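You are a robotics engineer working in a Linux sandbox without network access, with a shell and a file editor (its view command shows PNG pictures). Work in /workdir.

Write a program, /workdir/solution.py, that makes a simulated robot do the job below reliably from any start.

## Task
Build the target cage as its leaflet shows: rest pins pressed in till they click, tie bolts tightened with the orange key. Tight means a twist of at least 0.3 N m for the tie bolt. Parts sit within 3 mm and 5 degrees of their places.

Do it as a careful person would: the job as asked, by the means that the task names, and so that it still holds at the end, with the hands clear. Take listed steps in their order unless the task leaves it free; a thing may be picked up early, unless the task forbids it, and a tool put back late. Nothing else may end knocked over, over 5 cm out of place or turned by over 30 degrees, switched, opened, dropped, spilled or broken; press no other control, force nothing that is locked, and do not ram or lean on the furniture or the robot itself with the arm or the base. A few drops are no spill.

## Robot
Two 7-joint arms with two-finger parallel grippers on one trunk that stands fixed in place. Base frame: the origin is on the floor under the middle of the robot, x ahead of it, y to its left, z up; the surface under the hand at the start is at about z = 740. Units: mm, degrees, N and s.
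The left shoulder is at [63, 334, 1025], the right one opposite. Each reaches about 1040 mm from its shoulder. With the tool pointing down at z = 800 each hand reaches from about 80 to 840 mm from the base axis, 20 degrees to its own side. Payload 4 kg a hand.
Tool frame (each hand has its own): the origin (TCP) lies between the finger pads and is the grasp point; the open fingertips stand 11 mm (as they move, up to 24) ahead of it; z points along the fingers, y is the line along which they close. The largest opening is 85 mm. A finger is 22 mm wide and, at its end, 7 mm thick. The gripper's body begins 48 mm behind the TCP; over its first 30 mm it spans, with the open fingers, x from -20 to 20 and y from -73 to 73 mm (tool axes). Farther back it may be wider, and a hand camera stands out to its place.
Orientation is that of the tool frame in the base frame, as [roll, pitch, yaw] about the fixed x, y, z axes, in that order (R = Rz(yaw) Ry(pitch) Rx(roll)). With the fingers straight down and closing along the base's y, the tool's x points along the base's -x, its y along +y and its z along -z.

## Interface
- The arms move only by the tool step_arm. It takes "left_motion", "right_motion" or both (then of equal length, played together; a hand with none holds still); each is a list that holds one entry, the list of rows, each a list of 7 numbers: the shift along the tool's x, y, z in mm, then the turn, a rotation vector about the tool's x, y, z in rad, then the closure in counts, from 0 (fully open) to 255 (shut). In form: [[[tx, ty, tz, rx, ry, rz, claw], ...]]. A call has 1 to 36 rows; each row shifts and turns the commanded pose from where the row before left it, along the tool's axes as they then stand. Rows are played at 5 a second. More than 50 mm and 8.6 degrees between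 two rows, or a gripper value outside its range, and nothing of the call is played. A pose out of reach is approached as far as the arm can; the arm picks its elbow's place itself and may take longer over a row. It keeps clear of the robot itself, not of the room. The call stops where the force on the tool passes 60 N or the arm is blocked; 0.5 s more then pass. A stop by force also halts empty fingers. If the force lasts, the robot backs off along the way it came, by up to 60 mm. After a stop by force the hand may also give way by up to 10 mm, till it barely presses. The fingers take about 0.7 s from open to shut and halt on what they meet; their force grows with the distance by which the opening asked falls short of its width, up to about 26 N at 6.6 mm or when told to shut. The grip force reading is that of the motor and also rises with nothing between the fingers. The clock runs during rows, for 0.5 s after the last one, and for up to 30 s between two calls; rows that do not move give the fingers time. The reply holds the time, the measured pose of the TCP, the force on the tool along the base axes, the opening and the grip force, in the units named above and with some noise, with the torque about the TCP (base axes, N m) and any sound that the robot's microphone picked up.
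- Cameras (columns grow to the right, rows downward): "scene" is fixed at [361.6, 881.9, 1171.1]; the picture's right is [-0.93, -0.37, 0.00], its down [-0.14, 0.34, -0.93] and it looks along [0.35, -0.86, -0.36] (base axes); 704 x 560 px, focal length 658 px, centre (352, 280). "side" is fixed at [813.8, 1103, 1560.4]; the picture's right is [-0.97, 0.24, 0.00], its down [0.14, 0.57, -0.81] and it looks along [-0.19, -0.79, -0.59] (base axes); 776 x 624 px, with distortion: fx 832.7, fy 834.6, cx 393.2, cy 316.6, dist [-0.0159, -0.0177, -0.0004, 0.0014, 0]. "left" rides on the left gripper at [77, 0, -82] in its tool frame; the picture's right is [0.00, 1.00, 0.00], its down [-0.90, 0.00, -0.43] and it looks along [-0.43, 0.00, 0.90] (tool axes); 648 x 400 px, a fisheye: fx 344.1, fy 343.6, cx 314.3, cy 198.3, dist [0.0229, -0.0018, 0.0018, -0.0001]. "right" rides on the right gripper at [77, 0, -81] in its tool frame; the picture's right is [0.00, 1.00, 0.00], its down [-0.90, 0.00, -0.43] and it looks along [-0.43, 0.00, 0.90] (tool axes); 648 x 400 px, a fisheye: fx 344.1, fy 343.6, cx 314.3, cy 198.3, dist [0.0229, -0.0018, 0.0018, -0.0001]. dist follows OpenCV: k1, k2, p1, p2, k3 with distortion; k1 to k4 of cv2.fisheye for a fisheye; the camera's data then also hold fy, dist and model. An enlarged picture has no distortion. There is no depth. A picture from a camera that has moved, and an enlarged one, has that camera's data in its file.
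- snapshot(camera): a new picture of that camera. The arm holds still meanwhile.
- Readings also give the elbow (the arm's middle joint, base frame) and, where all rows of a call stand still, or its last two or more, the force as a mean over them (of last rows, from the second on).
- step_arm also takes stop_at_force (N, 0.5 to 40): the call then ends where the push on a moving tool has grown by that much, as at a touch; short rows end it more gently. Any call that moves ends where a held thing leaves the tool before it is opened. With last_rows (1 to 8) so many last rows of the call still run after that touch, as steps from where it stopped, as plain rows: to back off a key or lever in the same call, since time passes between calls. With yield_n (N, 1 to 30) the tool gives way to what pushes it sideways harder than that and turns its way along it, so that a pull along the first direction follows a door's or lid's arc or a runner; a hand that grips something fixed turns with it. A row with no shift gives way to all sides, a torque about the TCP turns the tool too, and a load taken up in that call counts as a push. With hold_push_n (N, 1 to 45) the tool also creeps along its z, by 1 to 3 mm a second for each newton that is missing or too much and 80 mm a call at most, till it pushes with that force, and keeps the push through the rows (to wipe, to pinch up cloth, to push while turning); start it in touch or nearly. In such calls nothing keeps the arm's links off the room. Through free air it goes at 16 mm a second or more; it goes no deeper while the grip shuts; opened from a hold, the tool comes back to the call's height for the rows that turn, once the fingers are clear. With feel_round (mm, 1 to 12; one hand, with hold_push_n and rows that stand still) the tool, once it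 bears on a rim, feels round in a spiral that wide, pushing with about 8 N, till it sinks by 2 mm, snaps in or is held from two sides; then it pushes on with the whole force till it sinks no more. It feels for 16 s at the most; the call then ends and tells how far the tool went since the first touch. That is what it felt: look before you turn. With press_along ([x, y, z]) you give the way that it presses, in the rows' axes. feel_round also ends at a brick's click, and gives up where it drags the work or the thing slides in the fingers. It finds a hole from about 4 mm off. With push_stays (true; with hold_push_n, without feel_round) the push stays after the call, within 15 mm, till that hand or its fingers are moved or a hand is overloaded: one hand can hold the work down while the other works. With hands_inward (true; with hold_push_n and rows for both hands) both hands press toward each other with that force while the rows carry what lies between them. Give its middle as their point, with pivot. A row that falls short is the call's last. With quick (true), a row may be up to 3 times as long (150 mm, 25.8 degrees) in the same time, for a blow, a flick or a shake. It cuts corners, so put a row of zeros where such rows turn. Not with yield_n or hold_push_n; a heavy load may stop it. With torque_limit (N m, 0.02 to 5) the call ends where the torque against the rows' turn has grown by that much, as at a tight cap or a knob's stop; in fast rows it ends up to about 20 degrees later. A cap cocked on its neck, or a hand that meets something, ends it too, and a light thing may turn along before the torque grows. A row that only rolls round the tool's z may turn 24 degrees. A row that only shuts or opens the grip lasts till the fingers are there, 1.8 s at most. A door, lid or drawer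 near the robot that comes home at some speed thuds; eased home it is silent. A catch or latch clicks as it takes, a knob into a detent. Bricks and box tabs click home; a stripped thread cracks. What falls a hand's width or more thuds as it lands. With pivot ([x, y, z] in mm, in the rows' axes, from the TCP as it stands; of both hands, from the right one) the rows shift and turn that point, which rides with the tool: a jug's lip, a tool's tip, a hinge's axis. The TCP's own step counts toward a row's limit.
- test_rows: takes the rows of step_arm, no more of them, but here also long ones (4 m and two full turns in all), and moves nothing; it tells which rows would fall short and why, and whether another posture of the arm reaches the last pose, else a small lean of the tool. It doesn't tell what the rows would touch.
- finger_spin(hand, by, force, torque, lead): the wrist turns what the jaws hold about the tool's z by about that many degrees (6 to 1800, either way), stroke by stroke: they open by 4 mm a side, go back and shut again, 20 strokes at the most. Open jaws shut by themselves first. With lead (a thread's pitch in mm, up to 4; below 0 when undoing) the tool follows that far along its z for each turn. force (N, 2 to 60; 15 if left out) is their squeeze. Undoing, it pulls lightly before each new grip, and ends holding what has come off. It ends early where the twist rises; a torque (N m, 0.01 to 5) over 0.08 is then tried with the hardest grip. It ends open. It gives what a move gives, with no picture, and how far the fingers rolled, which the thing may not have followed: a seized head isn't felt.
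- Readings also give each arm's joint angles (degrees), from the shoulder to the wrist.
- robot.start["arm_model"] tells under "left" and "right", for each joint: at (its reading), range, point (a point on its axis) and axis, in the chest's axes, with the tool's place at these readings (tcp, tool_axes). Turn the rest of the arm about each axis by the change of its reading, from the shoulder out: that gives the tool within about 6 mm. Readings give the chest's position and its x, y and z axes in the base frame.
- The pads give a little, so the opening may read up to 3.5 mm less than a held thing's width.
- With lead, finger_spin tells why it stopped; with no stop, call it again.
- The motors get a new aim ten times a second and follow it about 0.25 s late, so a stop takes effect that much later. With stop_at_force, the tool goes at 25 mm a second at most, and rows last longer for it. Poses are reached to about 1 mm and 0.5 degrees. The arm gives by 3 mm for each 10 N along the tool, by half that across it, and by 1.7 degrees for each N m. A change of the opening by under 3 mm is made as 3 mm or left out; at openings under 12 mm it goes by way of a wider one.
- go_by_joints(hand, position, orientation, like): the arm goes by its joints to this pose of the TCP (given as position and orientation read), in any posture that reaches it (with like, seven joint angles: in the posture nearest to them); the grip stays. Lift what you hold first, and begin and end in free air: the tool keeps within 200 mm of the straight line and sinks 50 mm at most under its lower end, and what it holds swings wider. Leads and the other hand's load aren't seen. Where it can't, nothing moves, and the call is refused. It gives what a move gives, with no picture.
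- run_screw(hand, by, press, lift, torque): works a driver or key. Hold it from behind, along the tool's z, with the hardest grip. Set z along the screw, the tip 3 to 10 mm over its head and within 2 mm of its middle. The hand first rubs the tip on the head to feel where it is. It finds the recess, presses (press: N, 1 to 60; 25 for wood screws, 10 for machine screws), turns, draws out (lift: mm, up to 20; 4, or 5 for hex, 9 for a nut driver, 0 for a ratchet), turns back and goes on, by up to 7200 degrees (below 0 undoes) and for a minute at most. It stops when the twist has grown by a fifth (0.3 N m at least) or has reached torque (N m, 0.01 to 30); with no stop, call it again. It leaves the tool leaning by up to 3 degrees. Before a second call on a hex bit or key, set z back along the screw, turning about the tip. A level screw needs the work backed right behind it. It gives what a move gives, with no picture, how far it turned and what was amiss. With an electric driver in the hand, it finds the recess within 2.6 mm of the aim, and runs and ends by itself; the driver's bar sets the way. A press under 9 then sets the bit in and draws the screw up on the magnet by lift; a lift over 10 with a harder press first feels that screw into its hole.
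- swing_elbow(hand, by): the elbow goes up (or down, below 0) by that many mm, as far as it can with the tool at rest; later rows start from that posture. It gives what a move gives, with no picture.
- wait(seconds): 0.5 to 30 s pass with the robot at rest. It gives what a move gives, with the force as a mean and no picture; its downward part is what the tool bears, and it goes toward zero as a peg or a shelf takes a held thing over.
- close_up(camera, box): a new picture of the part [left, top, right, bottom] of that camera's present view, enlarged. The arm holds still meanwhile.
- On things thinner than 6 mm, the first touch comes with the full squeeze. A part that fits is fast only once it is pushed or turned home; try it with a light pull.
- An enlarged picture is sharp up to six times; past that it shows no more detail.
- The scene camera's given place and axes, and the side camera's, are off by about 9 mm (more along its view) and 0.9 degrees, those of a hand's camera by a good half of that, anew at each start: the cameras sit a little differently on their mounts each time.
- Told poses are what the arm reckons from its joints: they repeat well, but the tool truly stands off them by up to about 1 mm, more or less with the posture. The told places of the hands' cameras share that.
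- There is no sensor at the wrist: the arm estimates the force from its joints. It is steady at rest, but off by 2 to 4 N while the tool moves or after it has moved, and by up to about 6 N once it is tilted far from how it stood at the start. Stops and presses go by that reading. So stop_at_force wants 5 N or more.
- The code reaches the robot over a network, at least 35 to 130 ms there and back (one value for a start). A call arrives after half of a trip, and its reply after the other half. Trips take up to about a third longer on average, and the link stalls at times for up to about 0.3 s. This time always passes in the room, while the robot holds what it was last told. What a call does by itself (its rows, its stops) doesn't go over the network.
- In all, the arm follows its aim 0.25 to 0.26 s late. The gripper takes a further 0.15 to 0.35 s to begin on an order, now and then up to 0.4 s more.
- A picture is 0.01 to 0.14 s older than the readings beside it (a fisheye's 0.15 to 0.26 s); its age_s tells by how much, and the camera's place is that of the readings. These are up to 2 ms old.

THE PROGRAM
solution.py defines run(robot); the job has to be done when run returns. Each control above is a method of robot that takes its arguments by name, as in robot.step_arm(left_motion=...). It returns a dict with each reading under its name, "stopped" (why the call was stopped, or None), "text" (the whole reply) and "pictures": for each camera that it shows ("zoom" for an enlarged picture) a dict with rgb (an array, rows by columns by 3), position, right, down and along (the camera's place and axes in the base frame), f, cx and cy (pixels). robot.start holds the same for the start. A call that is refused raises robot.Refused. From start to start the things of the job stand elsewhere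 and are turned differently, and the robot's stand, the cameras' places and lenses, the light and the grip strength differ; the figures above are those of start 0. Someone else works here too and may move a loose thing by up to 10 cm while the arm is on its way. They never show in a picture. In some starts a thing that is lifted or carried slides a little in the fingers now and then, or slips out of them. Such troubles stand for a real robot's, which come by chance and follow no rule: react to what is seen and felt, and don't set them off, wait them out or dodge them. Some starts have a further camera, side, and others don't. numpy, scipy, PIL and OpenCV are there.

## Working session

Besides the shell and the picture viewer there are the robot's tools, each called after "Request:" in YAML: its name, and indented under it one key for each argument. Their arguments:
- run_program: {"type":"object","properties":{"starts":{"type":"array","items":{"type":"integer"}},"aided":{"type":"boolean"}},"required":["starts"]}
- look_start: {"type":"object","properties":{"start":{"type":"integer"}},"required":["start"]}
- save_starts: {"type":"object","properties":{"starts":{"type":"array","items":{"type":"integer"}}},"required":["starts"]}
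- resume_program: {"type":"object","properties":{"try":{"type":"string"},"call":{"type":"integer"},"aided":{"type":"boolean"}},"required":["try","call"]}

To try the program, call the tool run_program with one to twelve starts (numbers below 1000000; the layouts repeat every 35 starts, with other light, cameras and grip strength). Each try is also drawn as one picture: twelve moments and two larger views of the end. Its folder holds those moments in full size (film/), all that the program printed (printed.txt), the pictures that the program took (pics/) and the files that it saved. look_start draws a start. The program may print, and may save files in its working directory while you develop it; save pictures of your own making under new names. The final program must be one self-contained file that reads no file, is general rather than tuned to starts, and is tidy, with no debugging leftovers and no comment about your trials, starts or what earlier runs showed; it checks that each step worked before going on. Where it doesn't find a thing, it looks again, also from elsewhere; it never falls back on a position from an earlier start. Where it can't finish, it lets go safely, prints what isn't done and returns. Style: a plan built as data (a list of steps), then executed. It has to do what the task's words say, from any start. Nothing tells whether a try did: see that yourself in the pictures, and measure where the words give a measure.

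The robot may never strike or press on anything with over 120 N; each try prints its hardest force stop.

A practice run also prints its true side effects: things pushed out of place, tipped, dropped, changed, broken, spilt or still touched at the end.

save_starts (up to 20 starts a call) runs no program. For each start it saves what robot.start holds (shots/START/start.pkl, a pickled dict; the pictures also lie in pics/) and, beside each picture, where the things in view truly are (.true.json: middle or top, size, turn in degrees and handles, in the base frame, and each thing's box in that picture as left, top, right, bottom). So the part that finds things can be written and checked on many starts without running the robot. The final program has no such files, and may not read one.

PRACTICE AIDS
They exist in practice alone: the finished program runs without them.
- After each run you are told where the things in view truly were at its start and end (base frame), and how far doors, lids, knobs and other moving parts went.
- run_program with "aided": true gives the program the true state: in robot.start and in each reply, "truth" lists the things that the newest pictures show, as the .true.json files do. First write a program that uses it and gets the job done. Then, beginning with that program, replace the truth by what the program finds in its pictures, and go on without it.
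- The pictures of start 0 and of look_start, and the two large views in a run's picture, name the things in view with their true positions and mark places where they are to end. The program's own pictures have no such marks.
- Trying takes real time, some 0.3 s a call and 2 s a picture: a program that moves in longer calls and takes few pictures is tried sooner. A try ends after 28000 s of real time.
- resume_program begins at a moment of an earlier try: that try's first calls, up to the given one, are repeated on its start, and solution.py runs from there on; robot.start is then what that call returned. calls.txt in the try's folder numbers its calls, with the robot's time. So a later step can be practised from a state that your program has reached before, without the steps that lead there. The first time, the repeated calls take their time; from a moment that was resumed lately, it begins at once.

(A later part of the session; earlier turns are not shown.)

```bash
cd /workdir; cat src/j_handling.py
```

```text
# ---------------------------------------------------------------- taking and putting

SIGHT_HEIGHT = 14.0
FEELERS = [np.zeros(3), np.zeros(3), *(1.2 * level(np.array([0, 180, 90, 270]))), *(2.2 * level(np.array([45, 225, 135, 315])))]
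HOME_WITHIN = 2.5
HEADS_AND_STEMS = {BOLT: (BOLT_TOP.shape, shank_shape()), KEY: (key_shape(shaft=None), shaft_shape())}


def around(kind, T, margin=8.0):
    """Points that a picture has to take in to show the thing."""
    return np.vstack([carry(T, kind.shape.hull[::3]) + margin * np.array(way) for way in itertools.product((1, -1), repeat=3)])


def hover_over(kind, T, tool):
    """The tool lifted clear of the part, which it then sees between its fingers."""
    top, tips = carry(T, kind.shape.hull)[:, 2].max(), carry(tool, hand_shape(30).hull)[:, 2].min()
    return raised(tool, np.clip(top + 14 - tips, 32, 70))


def free_fit(bench, kind, T, view, screens):
    """The fit, to one view from close by, of a part that rests about at T; it may be turned a little, or lean."""
    prior = spread(3, 0.5 if kind is PIN else 1.0, 2, 8)
    fit = max((fit_shape(kind.shape, T, [view], prior, reach, screens) for reach in (3.0, 7.0)), key=Fit.weight)
    if fit.merit > 0.82:
        return fit
    T = shifted(T, fit.pose[:3, 3] - T[:3, 3])
    middle, sight = pose(carry(T, kind.signs[0][1].hull.mean(0))), unit(T[:3, 3] - view.eye)
    spins = turns("z", (0,) if kind.is_round and off_plumb(T) < 10 else (-7, 7, -14, 14))
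    guesses = [middle @ spin @ inverse(middle) @ T for spin in spins] + [T @ double for double in kind.doubles if kind is POST]
    fit = max([fit, *(fit_shape(kind.shape, guess, [view], prior, 3.0, screens) for guess in guesses)], key=Fit.weight)
    if fit.merit > 0.78:
        return fit
    guesses = tipped(kind, fit.pose, (-4, 4, -12, 12, -25, 25)) + [shifted(fit.pose, sight * far) for far in (-8, -4, 4, 8)]
    other = max((fit_shape(kind.shape, guess, [view], spread(4, 4, 6, 10), 3.0, screens) for guess in guesses), key=Fit.weight)
    sunk = bench.table - lowest(kind, other.pose)
    other = fit_shape(kind.shape, shifted(other.pose, sight * sunk / sight[2] * (sunk > -5)), [view], prior, 2.0, screens)
    return other if other.merit > fit.merit + 0.05 and other.count > fit.count else fit


def close_fit(bench, thing, T, view):
    """As free_fit, but a pin in its hole stands plumb, and a loose part lies flat unless the view speaks against it."""
    kind, screens = thing.kind, bench.screens([thing])

    def fit_flat(T, reach):
        return fit_shape(kind.shape, T, [view], spread(3, 0.2, 0.1, 8), reach, screens)

    if kind is PIN and thing.holder:
        fit = max((fit_flat(T, reach) for reach in (3.0, 7.0)), key=Fit.weight)
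        if fit.merit > 0.6:
            return fit
    fit = free_fit(bench, kind, T, view, screens)
    flat = settled(bench, kind, fit.pose)
    if flat is None or thing.holder:
        return fit
    flat = fit_flat(flat, 3.0)
    return flat if flat.weight() > 0.9 * fit.weight() else fit


def fit_hanging(kind, T, tool, view):
    """The fit of a bolt or the key that hangs by its head and may have sunk or swung; the tip tells how far it has swung."""
    head_shape, stem_shape = HEADS_AND_STEMS[kind]

    def fit_head(T, reach):
        return fit_shape(head_shape, T, [view], spread(0.6 if kind is BOLT else 2.0, 1.0, 0.1, 0.1), reach)

    def fit_stem(T, swing):
        T = twisted(T, np.r_[0, 0, 0, np.radians(swing) * tool[:3, 1]])
        return fit_shape(stem_shape, T, [view], known_to((0.05,) * 3, (1, 0.5, 0.3), tool[:3, :3]), 2.0)

    head = max((fit_head(raised(T, -sunk), 2.0) for sunk in ((0, 4, 8) if kind is KEY else (0,))), key=Fit.weight)
    stems = [fit_stem(head.pose, swing) for swing in np.arange(-12, 12.1, 0.8)]
    stem = max(stems, key=lambda fit: (fit.support + fit.mark_support) * (fit.count > 14) - angle_between(fit.pose[:3, 2], T[:3, 2]) / 40)
    if DEBUG: DEBUG("tip", head.merit, head.count, stem.support, stem.mark_support, stem.count)
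    if stem.support > 0.75 and stem.mark_support > 0.65 and stem.count > 14:
        for _ in range(6 if kind is KEY else 0):
            head = fit_head(stem.pose, 1.5)
            stem = fit_stem(head.pose, 0)
        head.pose, head.support = stem.pose, max(head.support, stem.support)
    return head


def side_step(bench, arm, sight):
    """A shift from the sight by which the tip of a hanging bolt comes to be seen against a plain ground."""
    eye, tip = (sight @ arm.mount)[:3, 3], carry(sight @ arm.held, (0, 0, -BOLT_LENGTH))
    rim = tip + 9 * level(np.arange(0.0, 360, 60))
    ground = eye + (rim - eye) * (bench.table + 1 - eye[2]) / (rim - eye)[:, 2:]

    def cost(step):
        clutter = sum(hidden(*body, eye + step, ground + step, 0).mean() for body in bench.screens([arm.load, bench.the(PLATE)]))
        return 3 * clutter + arm.strain(shifted(sight, step)[None])[0] + np.linalg.norm(step) / 40

    return min((length * level(angle) for length in (0, 28, 38) for angle in np.arange(0.0, 360, 30)), key=cost)


def release_play(arm, tool):
    """By how much the fingers open to let go of what they hold, with the tool at this pose."""
    return min(RELEASE_PLAY + girth(arm.load.kind, arm.held, tool, arm.opening), WIDE_OPEN - arm.opening)


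def differ(A, B, mm, degrees):
    return distance(A, B) > mm or np.degrees(np.linalg.norm(twist_between(A, B)[3:])) > degrees


class Handler(Lookout):
    """Takes parts and puts them in places, with a look before each and a look after."""

    def __init__(self, robot):
        super().__init__(robot)
        self.bad_takes = []

    def go(self, arm, goal, opening=None):
        if not self.travel(arm, goal, opening):
            raise Trouble(f"the {arm.name} arm can't get there")

    def is_bad(self, move):
        """Whether much the same take has gone wrong before."""
        return any(arm is move.arm and not differ(move.take, T, 12, 14) for arm, T in self.bad_takes)

    def can_do(self, move):
        """Whether the arm can follow the whole move from where it is."""
        arm, kind, goal, width = move.arm, move.thing.kind, pose_of(move.place), move.hold.grip.width
        if self.is_bad(move):
            return False
        hover, relief = hover_over(kind, move.thing.pose, move.take), self.relief([move.thing])
        sight = raised(move.put, entry_depth(relief, kind, goal) + SIGHT_HEIGHT)
        points = np.vstack([hand_points(width), carry(inverse(move.put) @ goal, kind.shape.skin(7.0))])
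        onward = route(arm, move.take, sight, relief, points, self.bench.table + LOWEST_TRAVEL)
        return bool(onward and self.can_reach(arm, hover, move.opening, [move.take, *onward[1], move.put]))

    def study(self, arm, points, holder, without):
        """Pictures of the points and of the holder, whose pose is brought up to date; gives them and that pose as seen."""
        views = [arm.look(points)]
        if arm.load:
            self.fit_load(arm, views[0])
        if holder is None:
            return views, np.eye(4)
        views.append(arm.look(carry(holder.pose, holder.kind.shape.hull)))
        shown = [thing for thing in self.bench.family(holder) if thing is not without and thing.kind is not PIN]
        shape = assembly(holder.kind, [(thing.kind, thing.local) for thing in shown if thing is not holder])
        fits = (fit_shape(shape, shifted(holder.pose, shift), views, spread(3, 0.7, 0.25, 2), 4.0, self.bench.screens(shown))
                for shift in (np.zeros(3), 9 * UP, *(9 * level(np.arange(0.0, 360, 90)))))
        fit = next(fits)
        if DEBUG: DEBUG("holder", holder.kind.name, fit.merit, fit.count, fit.shown, fit.pose[:3, 3] - holder.pose[:3, 3], yaw_of(fit.pose), lean(fit.pose), shape, fit.pose)
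        if fit.merit > 0.55 or (fit.merit > 0.4 and all(fit.merit > 1.2 * rival.merit or distance(rival.pose, fit.pose) < 2 for rival in fits)):
            holder.pose = upright((*fit.pose[:2, 3], holder.pose[2, 3]), yaw_of(fit.pose))
            return views, fit.pose
        if fit.shown > 60:
            raise Trouble(f"the {holder.kind.name} is not where it was")
        return views, holder.pose

    def fit_load(self, arm, view):
        """Finds how the thing sits in the fingers; it may have slid or swung between the pads."""
        thing, tool = arm.load, view.screens[0][1]
        pivot = pose((0, 0, finger_tip(arm.opening) - 8))

        def best(held, swings, slides, sides, reach):
            prior = known_to((reach / 2, 1.0, reach / 2), (0.7, reach, 0.7), tool[:3, :3])
            guesses = [tool @ pose(shift) @ pivot @ turn("y", swing) @ inverse(pivot) @ held
                       for swing, *shift in itertools.product(swings, slides[:3], sides, slides)]
            return max((fit_shape(thing.kind.shape, guess, [view], prior, reach) for guess in guesses), key=Fit.weight)

        if arm.has_by_head:
            fit = fit_hanging(thing.kind, tool @ arm.held, tool, view)
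        else:
            fit = best(arm.held, [0], [0], (0, -1, 1), 1.6 if thing.kind is PIN else 2.5)
        side = (inverse(tool) @ fit.pose - arm.held)[1, 3]
        for doubtful, swings, slides in (({PIN: 0.6, BOLT: 0.0, KEY: 0.0}.get(thing.kind, 0.82), (0, -6, 6), (0, -4, 4)),
                                         (0.6, range(-60, 61, 10), (0, -8, 8, -16, 16))):
            if fit.merit < doubtful:
                other = best(arm.held, swings, slides, [side], 4.0)
                fit = other if other.merit > 0.68 and other.weight() > 1.3 * fit.weight() else fit
        if thing.kind is POST and fit.merit < 0.7:
            others = [best(arm.held @ spin, [0], [0], [side], 2.5) for spin in turns("z", (-30, -15, 15, 30))]
            fit = max([fit, *(other for other in others if other.merit > 0.7)], key=Fit.weight)
        if DEBUG: DEBUG("load", thing.kind.name, fit.merit, fit.count, twist_between(arm.held, inverse(tool) @ fit.pose) * (1, 1, 1, 57.3, 57.3, 57.3), thing.kind.shape, fit.pose)
        if fit.merit > 0.55:
            arm.held = inverse(tool) @ fit.pose
        thing.pose = tool @ arm.held

    def reach_down(self, arm, tool):
        """Lowers the empty hand to this pose by feel; the pose counts as bad until it is struck off the list."""
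        self.bad_takes.append((arm, tool))
        arm.glide(between(arm.aim, raised(tool, arm.aim[2, 3] - tool[2, 3])))
        if not arm.creep(tool, TOUCH + 1, 4.0) and arm.tool[2, 3] > tool[2, 3] + 1:
            if DEBUG: DEBUG("early", arm.reading["stopped"], arm.force, arm.tool[:3, 3] - tool[:3, 3])
            arm.rise(4)
            arm.creep(tool, TOUCH + 4, 3.0)
        if arm.tool[2, 3] > tool[2, 3] + 3:
            raise Trouble("something is in the way of the fingers")

    def grasp(self, move):
        """Shuts the fingers on the thing. False if a close look shows that it lies otherwise than the move supposed."""
        arm, thing, hold = move.arm, move.thing, move.hold
        kind, width, self.focus = thing.kind, hold.grip.width, thing.pose[:3, 3]
        self.go(arm, hover_over(kind, thing.pose, move.take), move.opening)
        fit = close_fit(self.bench, thing, thing.pose, arm.look(around(kind, thing.pose)))
        if DEBUG: DEBUG("take", kind.name, arm.name, hold.tilt, fit.merit, fit.count, twist_between(thing.pose, fit.pose) * (1, 1, 1, 57.3, 57.3, 57.3), kind.shape, fit.pose)
        if fit.merit < 0.6:
            self.bench.things.remove(thing)
            raise Trouble(f"the {kind.name} is not where it was")
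        thing.pose = standing(fit.pose)
        take = hold.tool(kind, thing.pose)
        if take is None or differ(take, move.take, 6, 14) or \
                room_cost(self.relief([thing]), take, width, move.opening - width - 3) == np.inf:
            return False
        self.reach_down(arm, take)
        arm.grip(SHUT)
        if DEBUG: DEBUG("grip", arm.opening, arm.tool[:3, 3] - take[:3, 3])
        if not -3.6 < arm.opening - width < 2.0:
            raise Trouble(f"the fingers did not get the {kind.name}")
        self.bad_takes.pop()
        arm.load, arm.held = thing, hold.held(thing.pose, arm.tool)
        return True

    def lift(self, arm):
        """Draws what the fingers hold clear of what it sits in; if it sticks, they leave it there."""
        thing, start = arm.load, arm.aim
        depth = entry_depth(self.relief([thing]), thing.kind, thing.pose)
        if not arm.creep(raised(arm.tool, depth + 5), 20, 5.0):
            self.bad_takes.append((arm, start))
            arm.creep(start, TOUCH + 4, 5.0)
            self.let_go(arm)
            raise Trouble(f"the {thing.kind.name} does not come away")
        thing.local, thing.holder, thing.seated, thing.hemmed_in = thing.pose, None, False, False

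    def take(self, move):
        if self.grasp(move):
            self.lift(move.arm)
        return move.arm.load is not None

    def can_put(self, arm, place, relief):
        tool = raised(pose_of(place) @ inverse(arm.held), 2.5)
        return np.isfinite(posture_costs(arm, tool[None], 30)[0] + room_cost(relief, tool, arm.opening, release_play(arm, tool)))

    def hover_with(self, arm, places):
        """Brings what the arm holds over the first of the places that it can; gives that place, its depth and the side step."""
        relief = self.relief([arm.load])
        for place in itertools.islice((place for place in places if self.can_put(arm, place, relief)), 8):
            entry = entry_depth(relief, arm.load.kind, pose_of(place))
            sight = raised(pose_of(place) @ inverse(arm.held), entry + SIGHT_HEIGHT)
            step = side_step(self.bench, arm, sight) if arm.has_by_head and arm.load.kind is BOLT and place[0] else np.zeros(3)
            if not differ(sight, arm.aim, 45 if step.any() else 20, 12):
                arm.glide(between(arm.aim, shifted(sight, step), 15, 3))
            elif not self.travel(arm, shifted(sight, step)):
                continue
            return place, entry, step
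        raise Trouble(f"the {arm.load.kind.name} can't be brought to its place as it sits in the fingers")

    def put(self, arm, places):
        """Sets what the arm holds down in one of the places, the first if it can, and lets go; it feels round about if need be."""
        thing, feelers = arm.load, list(FEELERS)
        for _ in range(len(FEELERS) + 4):
            (holder, local), entry, step = self.hover_with(arm, places)
            self.focus = arm.tool[:3, 3]
            self.check_load(arm)
            _, seen = self.study(arm, around(thing.kind, arm.tool @ arm.held), holder, thing)
            tool = seen @ local @ inverse(arm.held)
            sight = raised(tool, entry + SIGHT_HEIGHT)
            if differ(shifted(sight, step), arm.tool, 8, 2.5) or not self.can_put(arm, (holder, local), self.relief([thing])):
                continue
            if step.any():
                arm.play(between(arm.aim, sight, 15, 3))
            tool = shifted(tool, carry(turn("z", tool_angles(tool)[0]), feelers.pop(0)))
            if self.lower(arm, tool, entry, thing.kind is PIN and holder is self.bench.the(PLATE)):
                thing.holder, thing.local = holder, local
                self.let_go(arm)
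                return self.inspect(arm, thing, local)
            arm.creep(raised(tool, entry + SIGHT_HEIGHT), 20, 5.0)
            if not feelers or holder is None:
                break
        raise Trouble(f"the {thing.kind.name} does not go into its place")

    def lower(self, arm, tool, entry, clicks):
        """Lowers what the arm holds to this tool pose; False if it meets something on the way, or a pin does not click."""
        arm.heard = ""
        arm.glide(between(arm.aim, raised(tool, entry + 3), 8))
        arm.creep(raised(tool, -3), TOUCH, 2.0 if entry < 30 else 3.0)
        height = arm.tool[2, 3] - tool[2, 3]
        if DEBUG: first = height
        kind = arm.load.kind
        if height < entry - 1 if clicks else 1.5 < height < min(entry - 2.5, 9) and kind is not BOLT:
            arm.push(tool[2, 3] - np.arange(2, 27 if clicks else 7, 4))
            height = arm.tool[2, 3] - tool[2, 3]
        if DEBUG: DEBUG("lower", entry, first, height, arm.tool[:2, 3] - tool[:2, 3], arm.force, arm.heard)
        self.check_load(arm)
        if kind is PIN:
            sunk_in_fingers = np.clip(height - entry - 0.5, 0, 5)
            arm.held = inverse(arm.tool) @ raised(arm.tool @ arm.held, -sunk_in_fingers)
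        return "snap" in arm.heard if clicks else height < (8 if kind is BOLT and entry > 12 else SPIGOT / 2)

    def check_load(self, arm):
        if not arm.holds():
            raise Trouble(f"the {arm.load.kind.name} has left the fingers")

    def let_go(self, arm):
        play, thing, arm.load = release_play(arm, arm.tool), arm.load, None
        arm.play([raised(arm.aim, max(0.0, arm.tool[2, 3] - arm.aim[2, 3]))])
        arm.grip(arm.opening + play + 0.5)
        arm.glide(between(arm.aim, hover_over(thing.kind, thing.pose, arm.aim), 15))

    def inspect(self, arm, thing, local):
        """Looks whether the thing is home at this pose in its holder; if it is not, it counts as loose."""
        kind, holder = thing.kind, thing.holder
        views, seen = self.study(arm, around(kind, thing.pose), holder, thing)
        in_cage = holder is self.bench.the(PLATE)
        if in_cage:
            prior, screens = spread(1.2, 0.7 if kind is PIN else 2.0, 3, 8), self.bench.screens([thing])
            home, high = (fit_shape(kind.shape, raised(seen @ local, z), views[:1], prior, 3.5, screens) for z in (0, SPIGOT))
            fit = high if high.merit > home.merit + 0.05 and kind is not BOLT else home
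        else:
            fit = close_fit(self.bench, thing, seen @ local, views[0])
        error = twist_between(seen @ local, fit.pose)
        if DEBUG: DEBUG("inspect", kind.name, fit.merit, fit.count, error * (1, 1, 1, 57.3, 57.3, 57.3), kind.shape, fit.pose)
        clicked = in_cage and kind is PIN and "snap" in arm.heard
        if fit.merit < (0.3 if clicked or (in_cage and kind is BOLT) else 0.55):
            self.bench.things.remove(thing)
            raise Trouble(f"the {kind.name} is not where it was put")
        thing.local = inverse(seen) @ fit.pose
        spin = turn("z", -np.degrees(error[5]) * np.sign(local[2, 2]) * kind.is_round)
        if clicked or (in_cage and not differ(thing.local @ spin, local, HOME_WITHIN, 4.5)):
            thing.local, thing.seated = local, True
        elif holder is None or in_cage or differ(thing.local @ spin, local, 11, 20):
            thing.local, thing.holder = standing(thing.pose), None

    def carry_out(self, choice):
        """Does a (move, the places that would do instead); False if there is no such choice."""
        if not choice:
            return False
        move, places = choice
        if self.take(move):
            move.thing.stops += move.place[0] is not self.bench.the(PLATE) and move.thing.kind is not KEY
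            self.put(move.arm, [move.place, *places])
        return True

    def aside(self, thing):
        """Where the thing can wait: lists of places, the better list first."""
        return [places for places in (free_holes(self.bench, thing.kind), self.spots_for(thing)) if places]

    def spots_for(self, thing):
        return free_spots(self.bench, thing, self.relief([thing]))

    def free_hand(self, arm):
        """Lays aside what the arm still holds, and lifts the hand clear."""
        thing = arm.load
        if thing and not arm.holds():
            self.focus, arm.load = arm.tool[:3, 3], None
            self.bench.things.remove(thing)
        for places in self.aside(thing) if arm.load else ():
            thing.pose = arm.tool @ arm.held
            with contextlib.suppress(Trouble):
                return self.put(arm, places)
            if not arm.holds():
                return self.free_hand(arm)
        if arm.load:
            self.set_down(arm)
        if arm.asked_opening == SHUT:
            arm.grip(min(max(arm.opening, 20) + TAKE_PLAY, WIDE_OPEN))
        arm.rise(40)

    def take_stock(self):
        """After a surprise: frees the hand and finds out where things now are."""
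        self.free_hand(self.active)
        self.look_again(self.home[:3, 3] if self.focus is None else self.focus)

    def withdraw(self):
        """Leaves both hands empty and clear of the bench."""
        for arm in self.arms if self.home is not None else ():
            with contextlib.suppress(Trouble):
                if arm.asked_opening == SHUT:
                    self.free_hand(arm)
                self.park(arm)

    def set_down(self, arm):
        """Lowers what the arm holds onto a free spot in whatever way it hangs, and lets go; it then has to be found anew."""
        thing, relief = arm.load, self.relief([arm.load])
        hanging = arm.tool @ arm.held
        for _, spot in free_spots(self.bench, Thing(thing.kind, hanging), relief):
            R = spot @ inverse(hanging)
            T = turn("z", azimuth((R[0, 0] + R[1, 1], R[1, 0] - R[0, 1]))) @ hanging
            T = shifted(T, middle_of(thing.kind, spot) - middle_of(thing.kind, T))
            tool = raised(T @ inverse(arm.held), entry_depth(relief, thing.kind, T))
            if np.isfinite(room_cost(relief, raised(tool, 4), arm.opening, TAKE_PLAY) + arm.strain(tool[None])[0]) and \
                    self.travel(arm, raised(tool, 30)):
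                break
        arm.creep(raised(arm.aim, self.bench.table - arm.aim[2, 3]), TOUCH, 3.0)
        self.focus, thing.pose = arm.tool[:3, 3], arm.tool @ arm.held
        self.let_go(arm)
        self.bench.things.remove(thing)
        self.is_sure = False
```

```bash
cd /workdir; cat src/k_choosing.py src/l_sliding.py src/m_rescue.py
```

```text
# ---------------------------------------------------------------- choosing the next move

AWKWARD, HOPELESS = 1.8, 20.0       # costs of moves


class Chooser(Handler):
    """Chooses the moves that bring each part to its seat."""

    def __init__(self, robot):
        super().__init__(robot)
        self.efforts = {}

    def seats(self):
        """(kind, seat) in the leaflet's order; within each of its steps, the seats farthest from the robot come first."""
        return [(kind, seat) for kind, seats in CAGE
                for seat in sorted(seats, key=lambda seat: -np.linalg.norm((self.home @ seat)[:2, 3]))]

    def places(self, k):
        return places_at(self.bench.the(PLATE), *self.seats[k])

    def arm_costs(self):
        return [(arm, 0.0 if arm is self.active else 0.5) for arm in self.usable]

    def options(self, thing, places, count):
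        return list(itertools.islice(moves(self.bench, self.arm_costs(), thing, places), count))

    def least_cost(self, bench, thing, places, without=()):
        move = next(moves(bench, [(arm, 0.0) for arm in self.usable], thing, places, without), None)
        return move.cost if move else HOPELESS

    def outlook(self, k):
        """The bench as it will be when seat k is due, but for the parts that lie about."""
        plate, rack = self.bench.the(PLATE), self.bench.the(RACK)
        later = {KEY, *(kind for kind, _ in self.seats[k:])} - {self.seats[k][0]}
        staying = [thing for thing in self.bench.things if not thing.kind.grips or (thing.holder is rack and thing.kind in later)]
        return Bench(staying + [Thing(kind, seat, plate) for kind, seat in self.seats[:k]], self.bench.table)

    def effort(self, thing, k):
        """What it will cost to bring the thing straight to seat k."""
        key = k, thing.kind, (thing.local * (10, 10, 10, 0.3)).astype(int).tobytes()
        if key not in self.efforts:
            self.efforts[key] = self.least_cost(self.outlook(k), thing, self.places(k))
        return self.efforts[key]

    def allot(self, things, numbers):
        """(effort, thing, seat number) for the best way to share out these seats among the things."""
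        efforts = np.array([[self.effort(thing, k) for k in numbers] for thing in things]).reshape(len(things), len(numbers))
        return [(efforts[i, j], things[i], numbers[j]) for i, j in zip(*linear_sum_assignment(efforts))]

    def via(self, thing, stops, onward, limit):
        """(move, the stops) for the best move to one of the stops, if it and the onward cost from there keep the limit."""
        rests, totals = {}, []
        for move in self.options(thing, stops, 600):
            key = move.place[1].round(1).tobytes()
            if move.cost > min([limit] + [total + 0.5 for total, _ in totals]) or (key not in rests and len(rests) > 60):
                break
            if key not in rests:
                rests[key] = onward(Thing(thing.kind, *move.place[::-1]))
            totals.append((move.cost + rests[key], move))
        ranked = [move for total, move in sorted(totals, key=lambda pair: pair[0]) if total < limit]
        move = next(filter(self.can_do, ranked[:30]), None)
        return move and (move, [move.place, *(other.place for other in ranked)])

    def stage(self, thing, onward, limit=HOPELESS):
        """(move, its places) to a stop from which the onward cost is low, or to one from which the thing can be stood up."""
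        if thing.stops > 3:
            return None
        holes = free_holes(self.bench, thing.kind)
        found = self.via(thing, holes, onward, limit) or self.via(thing, self.spots_for(thing), onward, limit)
        if not found and holes and limit > HOPELESS / 2 and off_plumb(thing.pose) > 20:
            found = self.via(thing, self.spots_for(thing),
                             lambda there: self.least_cost(self.bench, there, holes, [thing]), limit)
        return found

    def move_toward(self, thing, places):
        """(move, its places): straight there, else to a stop where the thing can be taken afresh; None if there is none."""
        move = next(filter(self.can_do, self.options(thing, places, 30)), None)
        return (move, places) if move else self.stage(thing, lambda there: self.least_cost(self.bench, there, places, [thing]))

    def last_effort(self, thing):
        """What it will cost to bring the thing to the last seat of its kind."""
        numbers = [k for k, (kind, _) in enumerate(self.seats) if kind is thing.kind]
        return self.effort(thing, numbers[-1]) if numbers else 0.0

    def next_move(self, k):
        """(move, its places): first for any part that the growing cage would put out of reach, then for seat k; or None."""
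        loose, kind = self.bench.loose(), self.seats[k][0]
        due = {other: [j for j in range(k, len(self.seats)) if self.seats[j][0] is other] for other, _ in self.seats[k:]}
        for other, numbers in due.items():
            for effort, thing, j in self.allot([thing for thing in loose if thing.kind is other], numbers):
                if effort > AWKWARD and (found := self.stage(thing, functools.partial(self.effort, k=j), effort - 0.8)):
                    return found
        parts, ranked = [thing for thing in loose if thing.kind is kind], []
        for thing in parts:
            rest = sum(entry[0] for entry in self.allot([other for other in parts if other is not thing], due[kind][1:]))
            ranked += [(move.cost + rest, move) for move in self.options(thing, self.places(k), 20)]
        move = next(filter(self.can_do, [move for _, move in sorted(ranked, key=lambda pair: pair[0])[:50]]), None)
        if move:
            return move, self.places(k)
        return next(filter(None, (self.move_toward(thing, self.places(k)) for thing in parts)), None)


# ---------------------------------------------------------------- sliding the cage

def sweep(start, goal):
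    """The poses through which the plate slides."""
    twist = twist_between(start, goal)
    count = int(max(distance(start, goal) / 5, np.degrees(abs(twist[5])))) + 2
    return np.array([twisted(start, s * twist) for s in np.linspace(0, 1, count)])


def slides(bench, goals, home, without=()):
    """The sweeps to those of the goals that the cage can slide to without meeting anything or leaving the table."""
    plate = bench.the(PLATE)
    relief = bench.relief([*bench.family(plate), *without])
    for goal in goals:
        if bench.overhang(goal[:3, 3]) < -30:
            poses = sweep(plate.pose, goal)
            points = place_points(poses, PLATE.shape.skin(9.0))
            snug = np.array([min(distance(T, home), distance(T, plate.pose)) < 40 for T in poses])
            heights = np.where(snug[:, None], relief.height(points, 0), relief.height(points, 2))
            if heights[1:].max() < bench.table + 1:
                yield poses


class Slider(Chooser):
    """Slides the cage over the table, to bring it within reach and back again."""

    def hold_for_slide(self, poses):
        """A move that takes the cage by a bar, or the bare plate by a pin, and follows these poses; None if there is none."""
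        steps, options = poses[np.linspace(0, len(poses) - 1, 9).astype(int)] @ inverse(poses[0]), []
        surroundings, cage = self.relief(self.bench.family(self.bench.the(PLATE))), self.bench.cage()
        for handle in [thing for thing in cage if thing.kind in (LONG_BAR, SHORT_BAR)] or cage:
            relief = self.relief([handle])
            for hold, take, _ in ways_to_take(handle.kind, handle.pose):
                room = room_cost(relief, take, hold.grip.width, TAKE_PLAY) + 3 * hold.grip.cost + np.linalg.norm(handle.local[:2, 3]) / 22
                if np.isfinite(room) and surroundings.gap(place_points(steps @ take, hand_points(40)), 1).min() > 0:
                    options += [Move(cost + room + posture_costs(arm, steps @ take, 50).max(), arm, handle, hold, take, None,
                                     steps[-1] @ take, hold.grip.width + TAKE_PLAY) for arm, cost in self.arm_costs()]
        for move in sorted((move for move in options if np.isfinite(move.cost)), key=lambda move: move.cost)[:12]:
            hover, onward = hover_over(move.thing.kind, move.thing.pose, move.take), [*(steps @ move.take), raised(move.put, 50)]
            if not self.is_bad(move) and self.can_reach(move.arm, hover, move.opening, onward):
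                return move
        return None

    def slide_cage(self, goals, without=()):
        """Slides the cage over the table to one of the first goals that it can; False if there is none."""
        plate = self.bench.the(PLATE)
        for poses in itertools.islice(slides(self.bench, goals, self.home, without), 0, 40, 4):
            if move := self.hold_for_slide(poses):
                break
        else:
            return False
        arm, handle, start = move.arm, move.thing, plate.pose
        if DEBUG: DEBUG("slide", arm.name, handle.kind.name, move.hold.grip.point, move.hold.tilt, move.cost, twist_between(start, poses[-1]) * (1, 1, 1, 57.3, 57.3, 57.3))
        if self.grasp(move):
            before, arm.load = arm.tool, None
            if arm.play(list(poses @ inverse(start) @ arm.aim), stop_at_force=PUSH_LIMIT):
                arm.play([arm.aim] * 2)
            if DEBUG: DEBUG("slid", arm.force, arm.reading["stopped"], twist_between(arm.aim, arm.tool) * (1, 1, 1, 57.3, 57.3, 57.3))
            moved = arm.tool @ inverse(before) @ start
            plate.pose, arm.load = upright((*moved[:2, 3], start[2, 3]), yaw_of(moved)), handle
            self.focus = plate.pose[:3, 3]
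            arm.play([arm.tool])
            self.let_go(arm)
            check_fixture(self.bench, plate, [arm.look()])
            self.study(arm, around(handle.kind, handle.pose), plate, None)
        return True

    def must_slide_cage(self, goals):
        if not self.slide_cage(goals):
            raise Trouble("there is no way to slide the cage")

    def reach_costs(self, shifts):
        """For each shift of the plate, the cost of the posture for the bar that is then hardest to put."""
        costs = []
        for k, (kind, seat) in enumerate(self.seats):
            if kind in (LONG_BAR, SHORT_BAR):
                relief = Relief(self.bench.table, self.outlook(k).cage())
                tools = np.array([tool for hold, tool, _ in ways_to_take(kind, self.bench.the(PLATE).pose @ seat)
                                  if hold.grip.cost < 1.5 and room_cost(relief, tool, hold.grip.width, RELEASE_PLAY) < np.inf])
                tools = np.array([pose(shift) for shift in shifts])[:, None] @ tools
                costs.append(np.min([posture_costs(arm, tools, 55).min(1) for arm in self.usable], 0))
        return np.max(costs, 0)

    def plate_is_in_reach(self):
        return any(thing.kind is not PIN for thing in self.bench.cage()) or np.isfinite(self.reach_costs(np.zeros((1, 3)))[0])

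    def cage_is_home(self):
        return not differ(self.bench.the(PLATE).pose, self.home, 20, 8)

    def slide_cage_home(self):
        plate = self.bench.the(PLATE)
        goals = [shifted(self.home, level(angle) * length) for length in (0, 4, 8, 12) for angle in np.arange(0.0, 360, 45)]
        goals += [shifted(T, level(angle) * length) for T in sweep(self.home, plate.pose)[:-8:4]
                  for length in (0, 15, 30) for angle in np.arange(0.0, 360, 45)]
        self.must_slide_cage(goals)


# ---------------------------------------------------------------- getting at parts in tight spots

GRAZE = 5.0
SHOVE_FORCE = 12.0      # N


def gap_to(thing, points):
    """The least distance, as seen from above."""
    return np.linalg.norm((carry(thing.pose, thing.kind.shape.skin(7.0))[:, None] - points)[..., :2], axis=-1).min()


def free_runs(bench, thing):
    """For one level direction after another, the shifts by which the part can go that way and stay on the table."""
    points = carry(raised(thing.pose, 1.5), thing.kind.shape.skin(7.0))
    others = [other for other in bench.things if other is not thing and distance(other.pose, thing.pose) < 500]
    points = points[~inside(others, points, -1.0)]
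    middle = points.mean(0)
    lengthwise = azimuth(np.linalg.svd((points - middle)[:, :2], full_matrices=False)[2][0])
    for angle in (*range(0, 360, 15), -7, 7, 173, 187):
        shifts = np.arange(6.0, 200, 6)[:, None] * level(lengthwise + angle)
        barred = inside(others, (points + shifts[:, None]).reshape(-1, 3), -1.5).reshape(len(shifts), -1).any(1)
        barred |= bench.overhang(middle + shifts) > max(bench.overhang(middle), -15) + 15
        yield shifts[:np.argmax(np.r_[barred, True])]


def ways_out(bench, arms, thing):
    """Shifts, the shortest first, after which the part lies in the open; they go a little farther than need be."""
    kind, relief, found = thing.kind, bench.relief([thing]), []
    flat = laid_flat(kind, thing.pose)
    flat = raised(flat, bench.table - lowest(kind, flat))
    takes = [(tool, carry(tool, hand_shape(round(hold.grip.width + TAKE_PLAY), round(hold.grip.width)).hull))
             for hold, tool, _ in ways_to_take(kind, flat, (-20.0, 0.0, 25.0, 50.0))]
    tools, hands = (np.array(column) for column in zip(*takes))
    for shifts in filter(len, free_runs(bench, thing)):
        there = np.array([pose(shift) for shift in shifts])[:, None] @ tools
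        reached = np.any([np.isfinite(posture_costs(arm, there, 60)) for arm, _ in arms], 0)
        roomy = np.any(reached & (relief.gap(hands + shifts[:, None, None], 1) > 0.8), 1)
        first = next((k for k in np.flatnonzero(roomy) if not covers(bench, thing, shifts[k])), None)
        if first is not None:
            last = max(k for k in np.flatnonzero(roomy) if k <= first + 4)
            found.append((np.linalg.norm(shifts[first]) + 15 * (first + 4 - last), shifts[last]))
    return [shift for _, shift in sorted(found, key=lambda pair: pair[0])]


def snatches(bench, arms, thing, draws):
    """Moves, the best first, that get hold of a part somehow, askew or off its middle, and draw it by one of the shifts."""
    kind, T = thing.kind, thing.pose
    slopes = {grip: abs(T[2, :3] @ grip.across) for grip in kind.grips if not grip.headroom}
    least = {grip: min(slopes[other] for other in slopes if other.point == grip.point and other.width == grip.width) for grip in slopes}
    grips = [grip for grip in slopes if slopes[grip] <= min(least[grip], 0.72)]
    holds = [Hold(grip, way + skew, tilt, shift) for grip in grips for way in (90, -90) for tilt in TILTS[1::2]
             for skew in ((0, -20, 20, -40, 40) if grip.width < 30 else (0, -12, 12)) for shift in (0, -7, 7)]
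    ways = [(hold, tool) for hold in holds if (tool := hold.tool(kind, T)) is not None]
    if not ways:
        return
    awkward = np.array([hold.grip.cost + abs(abs(hold.way) - 90) / 15 + abs(hold.shift) / 10 + 4 * slopes[hold.grip] for hold, _ in ways])
    costs = np.array([cost + awkward + posture_costs(arm, np.array([tool for _, tool in ways]), 60) for arm, cost in arms])
    whole, relief = bench.relief(), bench.relief([thing])
    for flat in np.argsort(costs, axis=None)[:np.isfinite(costs).sum()]:
        a, w = np.unravel_index(flat, costs.shape)
        (hold, tool), width = ways[w], ways[w][0].grip.width
        if room_cost(relief, tool, width, NARROW_PLAY) == np.inf or not fits_in_hand(kind, inverse(tool) @ T):
            continue
        play = next((play for play in (7, 12, 18, 25, 35, 48) if width + play <= WIDE_OPEN and
                     whole.gap(carry(tool, hand_points(width + play)), 0) > 0), None)
        for draw in draws if play and room_cost(relief, tool, width, play) < np.inf else ():
            if relief.gap(place_points(sweep(tool, shifted(tool, draw)), hand_points(width)), 0).min() > 0.8:
                yield Move(costs[a, w], arms[a][0], thing, hold, tool, None, shifted(tool, draw), width + play)
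                break


def shoves(bench, arms, thing):
    """Moves, the best first, on which the shut fingers push the part out into the open."""
    skin = carry(thing.pose, thing.kind.shape.skin(3.0))
    middle, whole, relief, hand = skin.mean(0), bench.relief(), bench.relief([thing]), hand_points(SHUT)
    for shift in ways_out(bench, arms, thing):
        way, side, found = unit(shift), np.cross(UP, unit(shift)), []
        for off, quarter, tilt in itertools.product((0, -5, 5), range(4), (0, 25, -20, 45)):
            lane = skin[np.abs((skin - middle) @ side - off) < 13]
            tips = middle + off * side + way * (np.min((lane - middle) @ way) - 19)
            first = tool_pose(tips, azimuth(way) + 90 * quarter, tilt) @ pose((0, 0, -finger_tip(SHUT)))
            last = shifted(first, shift + 8 * way)
            sink = relief.gap(place_points(sweep(first, last), hand_shape(SHUT).hull), 0).min() - 2
            first, last = raised(first, -sink), raised(last, -sink)
            bite = np.max(lane[(lane - tips) @ way < 40, 2]) - (tips[2] - sink - 6 * abs(np.sin(np.radians(tilt))))
            if bite > 3 and whole.gap(carry(first, hand), 0) > 0 and relief.gap(place_points(sweep(first, last), hand), 0).min() > 0:
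                cost = abs(off) / 5 + 4 / bite + abs(tilt) / 40 + 0.3 * (quarter % 2)
                found += [Move(cost + more + posture_costs(arm, np.array([first, last]), 60).max(), arm, thing, None, first, None, last, SHUT)
                          for arm, more in arms]
        yield from sorted((move for move in found if np.isfinite(move.cost)), key=lambda move: move.cost)[:4]


class Rescuer(Slider):
    """Gets at parts that lie where the fingers can't take them in the usual way, as after a fall."""

    def can_try(self, move):
        return not self.is_bad(move) and \
            self.can_reach(move.arm, raised(move.take, 45), move.opening, [move.take, move.put, raised(move.put, 60)])

    def go_down_to(self, move):
        thing = move.thing
        self.focus = middle_of(thing.kind, thing.pose)
        self.go(move.arm, raised(move.take, 45), move.opening)
        fit = free_fit(self.bench, thing.kind, thing.pose, move.arm.look(around(thing.kind, thing.pose)), self.bench.screens([thing]))
        if DEBUG: DEBUG("before", thing.kind.name, fit.merit, fit.count, fit.shown, twist_between(thing.pose, fit.pose) * (1, 1, 1, 57.3, 57.3, 57.3), thing.kind.shape, fit.pose)
        if fit.merit < 0.3 and fit.shown > 60:
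            self.bench.things.remove(thing)
            raise Trouble(f"the {thing.kind.name} is not where it was")
        self.reach_down(move.arm, move.take)

    def snatch(self, move):
        """Gets hold of the part, draws it out from under what covers it, and lays it down in the open."""
        arm, thing = move.arm, move.thing
        self.go_down_to(move)
        if arm.grip(SHUT) < 4:
            raise Trouble(f"the fingers did not get the {thing.kind.name}")
        arm.load, arm.held = thing, inverse(arm.tool) @ thing.pose
        drawn = arm.play(between(arm.aim, raised(move.put, 1), 5), stop_at_force=SHOVE_FORCE)
        thing.pose = arm.tool @ arm.held
        if not drawn:
            self.let_go(arm)
            raise Trouble(f"the {thing.kind.name} does not come out")
        self.lift(arm)
        self.set_down(arm)

    def shove(self, move):
        arm = move.arm
        self.go_down_to(move)
        arm.play(between(arm.aim, raised(move.put, arm.aim[2, 3] - move.put[2, 3]), 5), stop_at_force=SHOVE_FORCE)
        arm.play([shifted(arm.aim, 4 * unit((move.take - move.put)[:3, 3]))])
        arm.rise(50)
        self.bench.things.remove(move.thing)
        self.focus, self.is_sure = (self.focus + arm.tool[:3, 3]) / 2, False

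    def dislodge(self, thing):
        """Brings a part that lies loose out into the open, somehow; False if it finds no way."""
        bench, arms = self.bench, self.arm_costs()
        if thing.holder:
            return False
        draws = ways_out(bench, arms, thing) if covers(bench, thing) else [np.zeros(3)]
        for act, options in ((self.snatch, snatches(bench, arms, thing, draws)), (self.shove, shoves(bench, arms, thing))):
            if move := next(filter(self.can_try, itertools.islice(options, 25)), None):
                if DEBUG: DEBUG("dislodge", act.__name__, thing.kind.name, thing.pose[:3, 3], move.cost, tool_angles(move.take), (move.put - move.take)[:3, 3])
                act(move)
                return True
        return False

    def clear_away(self, thing, points):
        """Takes the part to a stop that is well away from the points; False if it finds no way."""
        found = self.stage(thing, lambda there: min(self.last_effort(there), 8) + 4 * (gap_to(there, points) < 90))
        return self.carry_out(found) or self.dislodge(thing)

    def strays(self):
        """The loose parts that lie on or over the plate, or that the cage bars the way to."""
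        return [thing for thing in self.bench.loose() if thing.hemmed_in or
                self.over_plate(carry(thing.pose, thing.kind.shape.skin(7.0))).any()]

    def over_plate(self, points):
        return np.all(np.abs(carry(inverse(self.bench.the(PLATE).pose), points)[..., :2]) < (96, 51), -1)

    def slide_away(self, thing):
        """Slides the cage away from a part that lies beside it, if bolts hold it together; False if that gains nothing."""
        plate, middle = self.bench.the(PLATE), middle_of(thing.kind, thing.pose)
        if self.over_plate(middle) or sum(part.kind is BOLT for part in self.bench.cage()) < 2:
            return False
        outline, outward = carry(plate.pose, PLATE.shape.skin(9.0)[::3]), level(azimuth(plate.pose[:3, 3]))
        shifts = np.array([np.zeros(3), *(length * level(angle) for length in range(40, 200, 20) for angle in np.arange(0.0, 360, 15))])
        gaps = np.array([min(gap_to(thing, outline + shift), 90) for shift in shifts])
        costs = np.linalg.norm(shifts, axis=1) / 6 + np.maximum(shifts @ outward, 0) / 2 - gaps
        goals = [shifted(plate.pose, shifts[k]) for k in np.argsort(costs) if gaps[k] > gaps[0] + 25]
        if not self.slide_cage(goals, [thing] * bool(covers(self.bench, thing))):
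            return False
        self.focus, self.is_sure = middle, False
        return True

    def open_cage(self, thing):
        """Takes a part off the cage again, the nearest to the thing that is free on top; False if that can't help."""
        cage, points = self.bench.cage(), carry(thing.pose, thing.kind.shape.hull[::4])
        parts = sorted((part for part in cage if part.kind is not PIN), key=lambda part: gap_to(part, points))
        thing.hemmed_in = thing.kind is not KEY and bool(parts) and gap_to(parts[0], points) < 70
        return thing.hemmed_in and any(self.clear_away(part, points) for part in parts if not any(rests_on(other, part) for other in cage))

    def graze_leaflet(self, thing, places):
        """For a part that stands beside the leaflet: a move on which the hand may graze its edge."""
        leaflet = self.bench.the(LEAFLET)
        leaflet.pose = leaflet.pose @ pose((-GRAZE * np.sign(carry(inverse(leaflet.pose), thing.pose[:3, 3])[0]), 0, 0))
        return self.move_toward(thing, places)

    def get_at(self, things, places):
        """When none of the things can be brought to the places: the first remedy that there is, from the mildest on."""
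        stuck = [thing for thing in things if not self.options(thing, self.spots_for(thing), 1)]
        points = np.vstack([carry(thing.pose, thing.kind.shape.hull[::4]) for thing in things] + [pose_of(places[0])[:3, 3]])
        near = sorted((thing for thing in self.bench.loose() if thing not in things and gap_to(thing, points) < 60),
                      key=lambda thing: (bool(thing.holder), thing.kind is KEY, gap_to(thing, points)))
        remedies = [(self.dislodge, stuck),
                    (self.slide_away, stuck),
                    (lambda thing: self.clear_away(thing, points), near),
                    (lambda thing: self.carry_out(self.graze_leaflet(thing, places)), things[:1]),
                    (self.dislodge, [thing for thing in things if thing not in stuck]),
                    (self.open_cage, stuck)]
        if not any(remedy(thing) for remedy, subjects in remedies for thing in subjects):
            raise Trouble(f"there is no way to bring a {things[0].kind.name} to its place")
```

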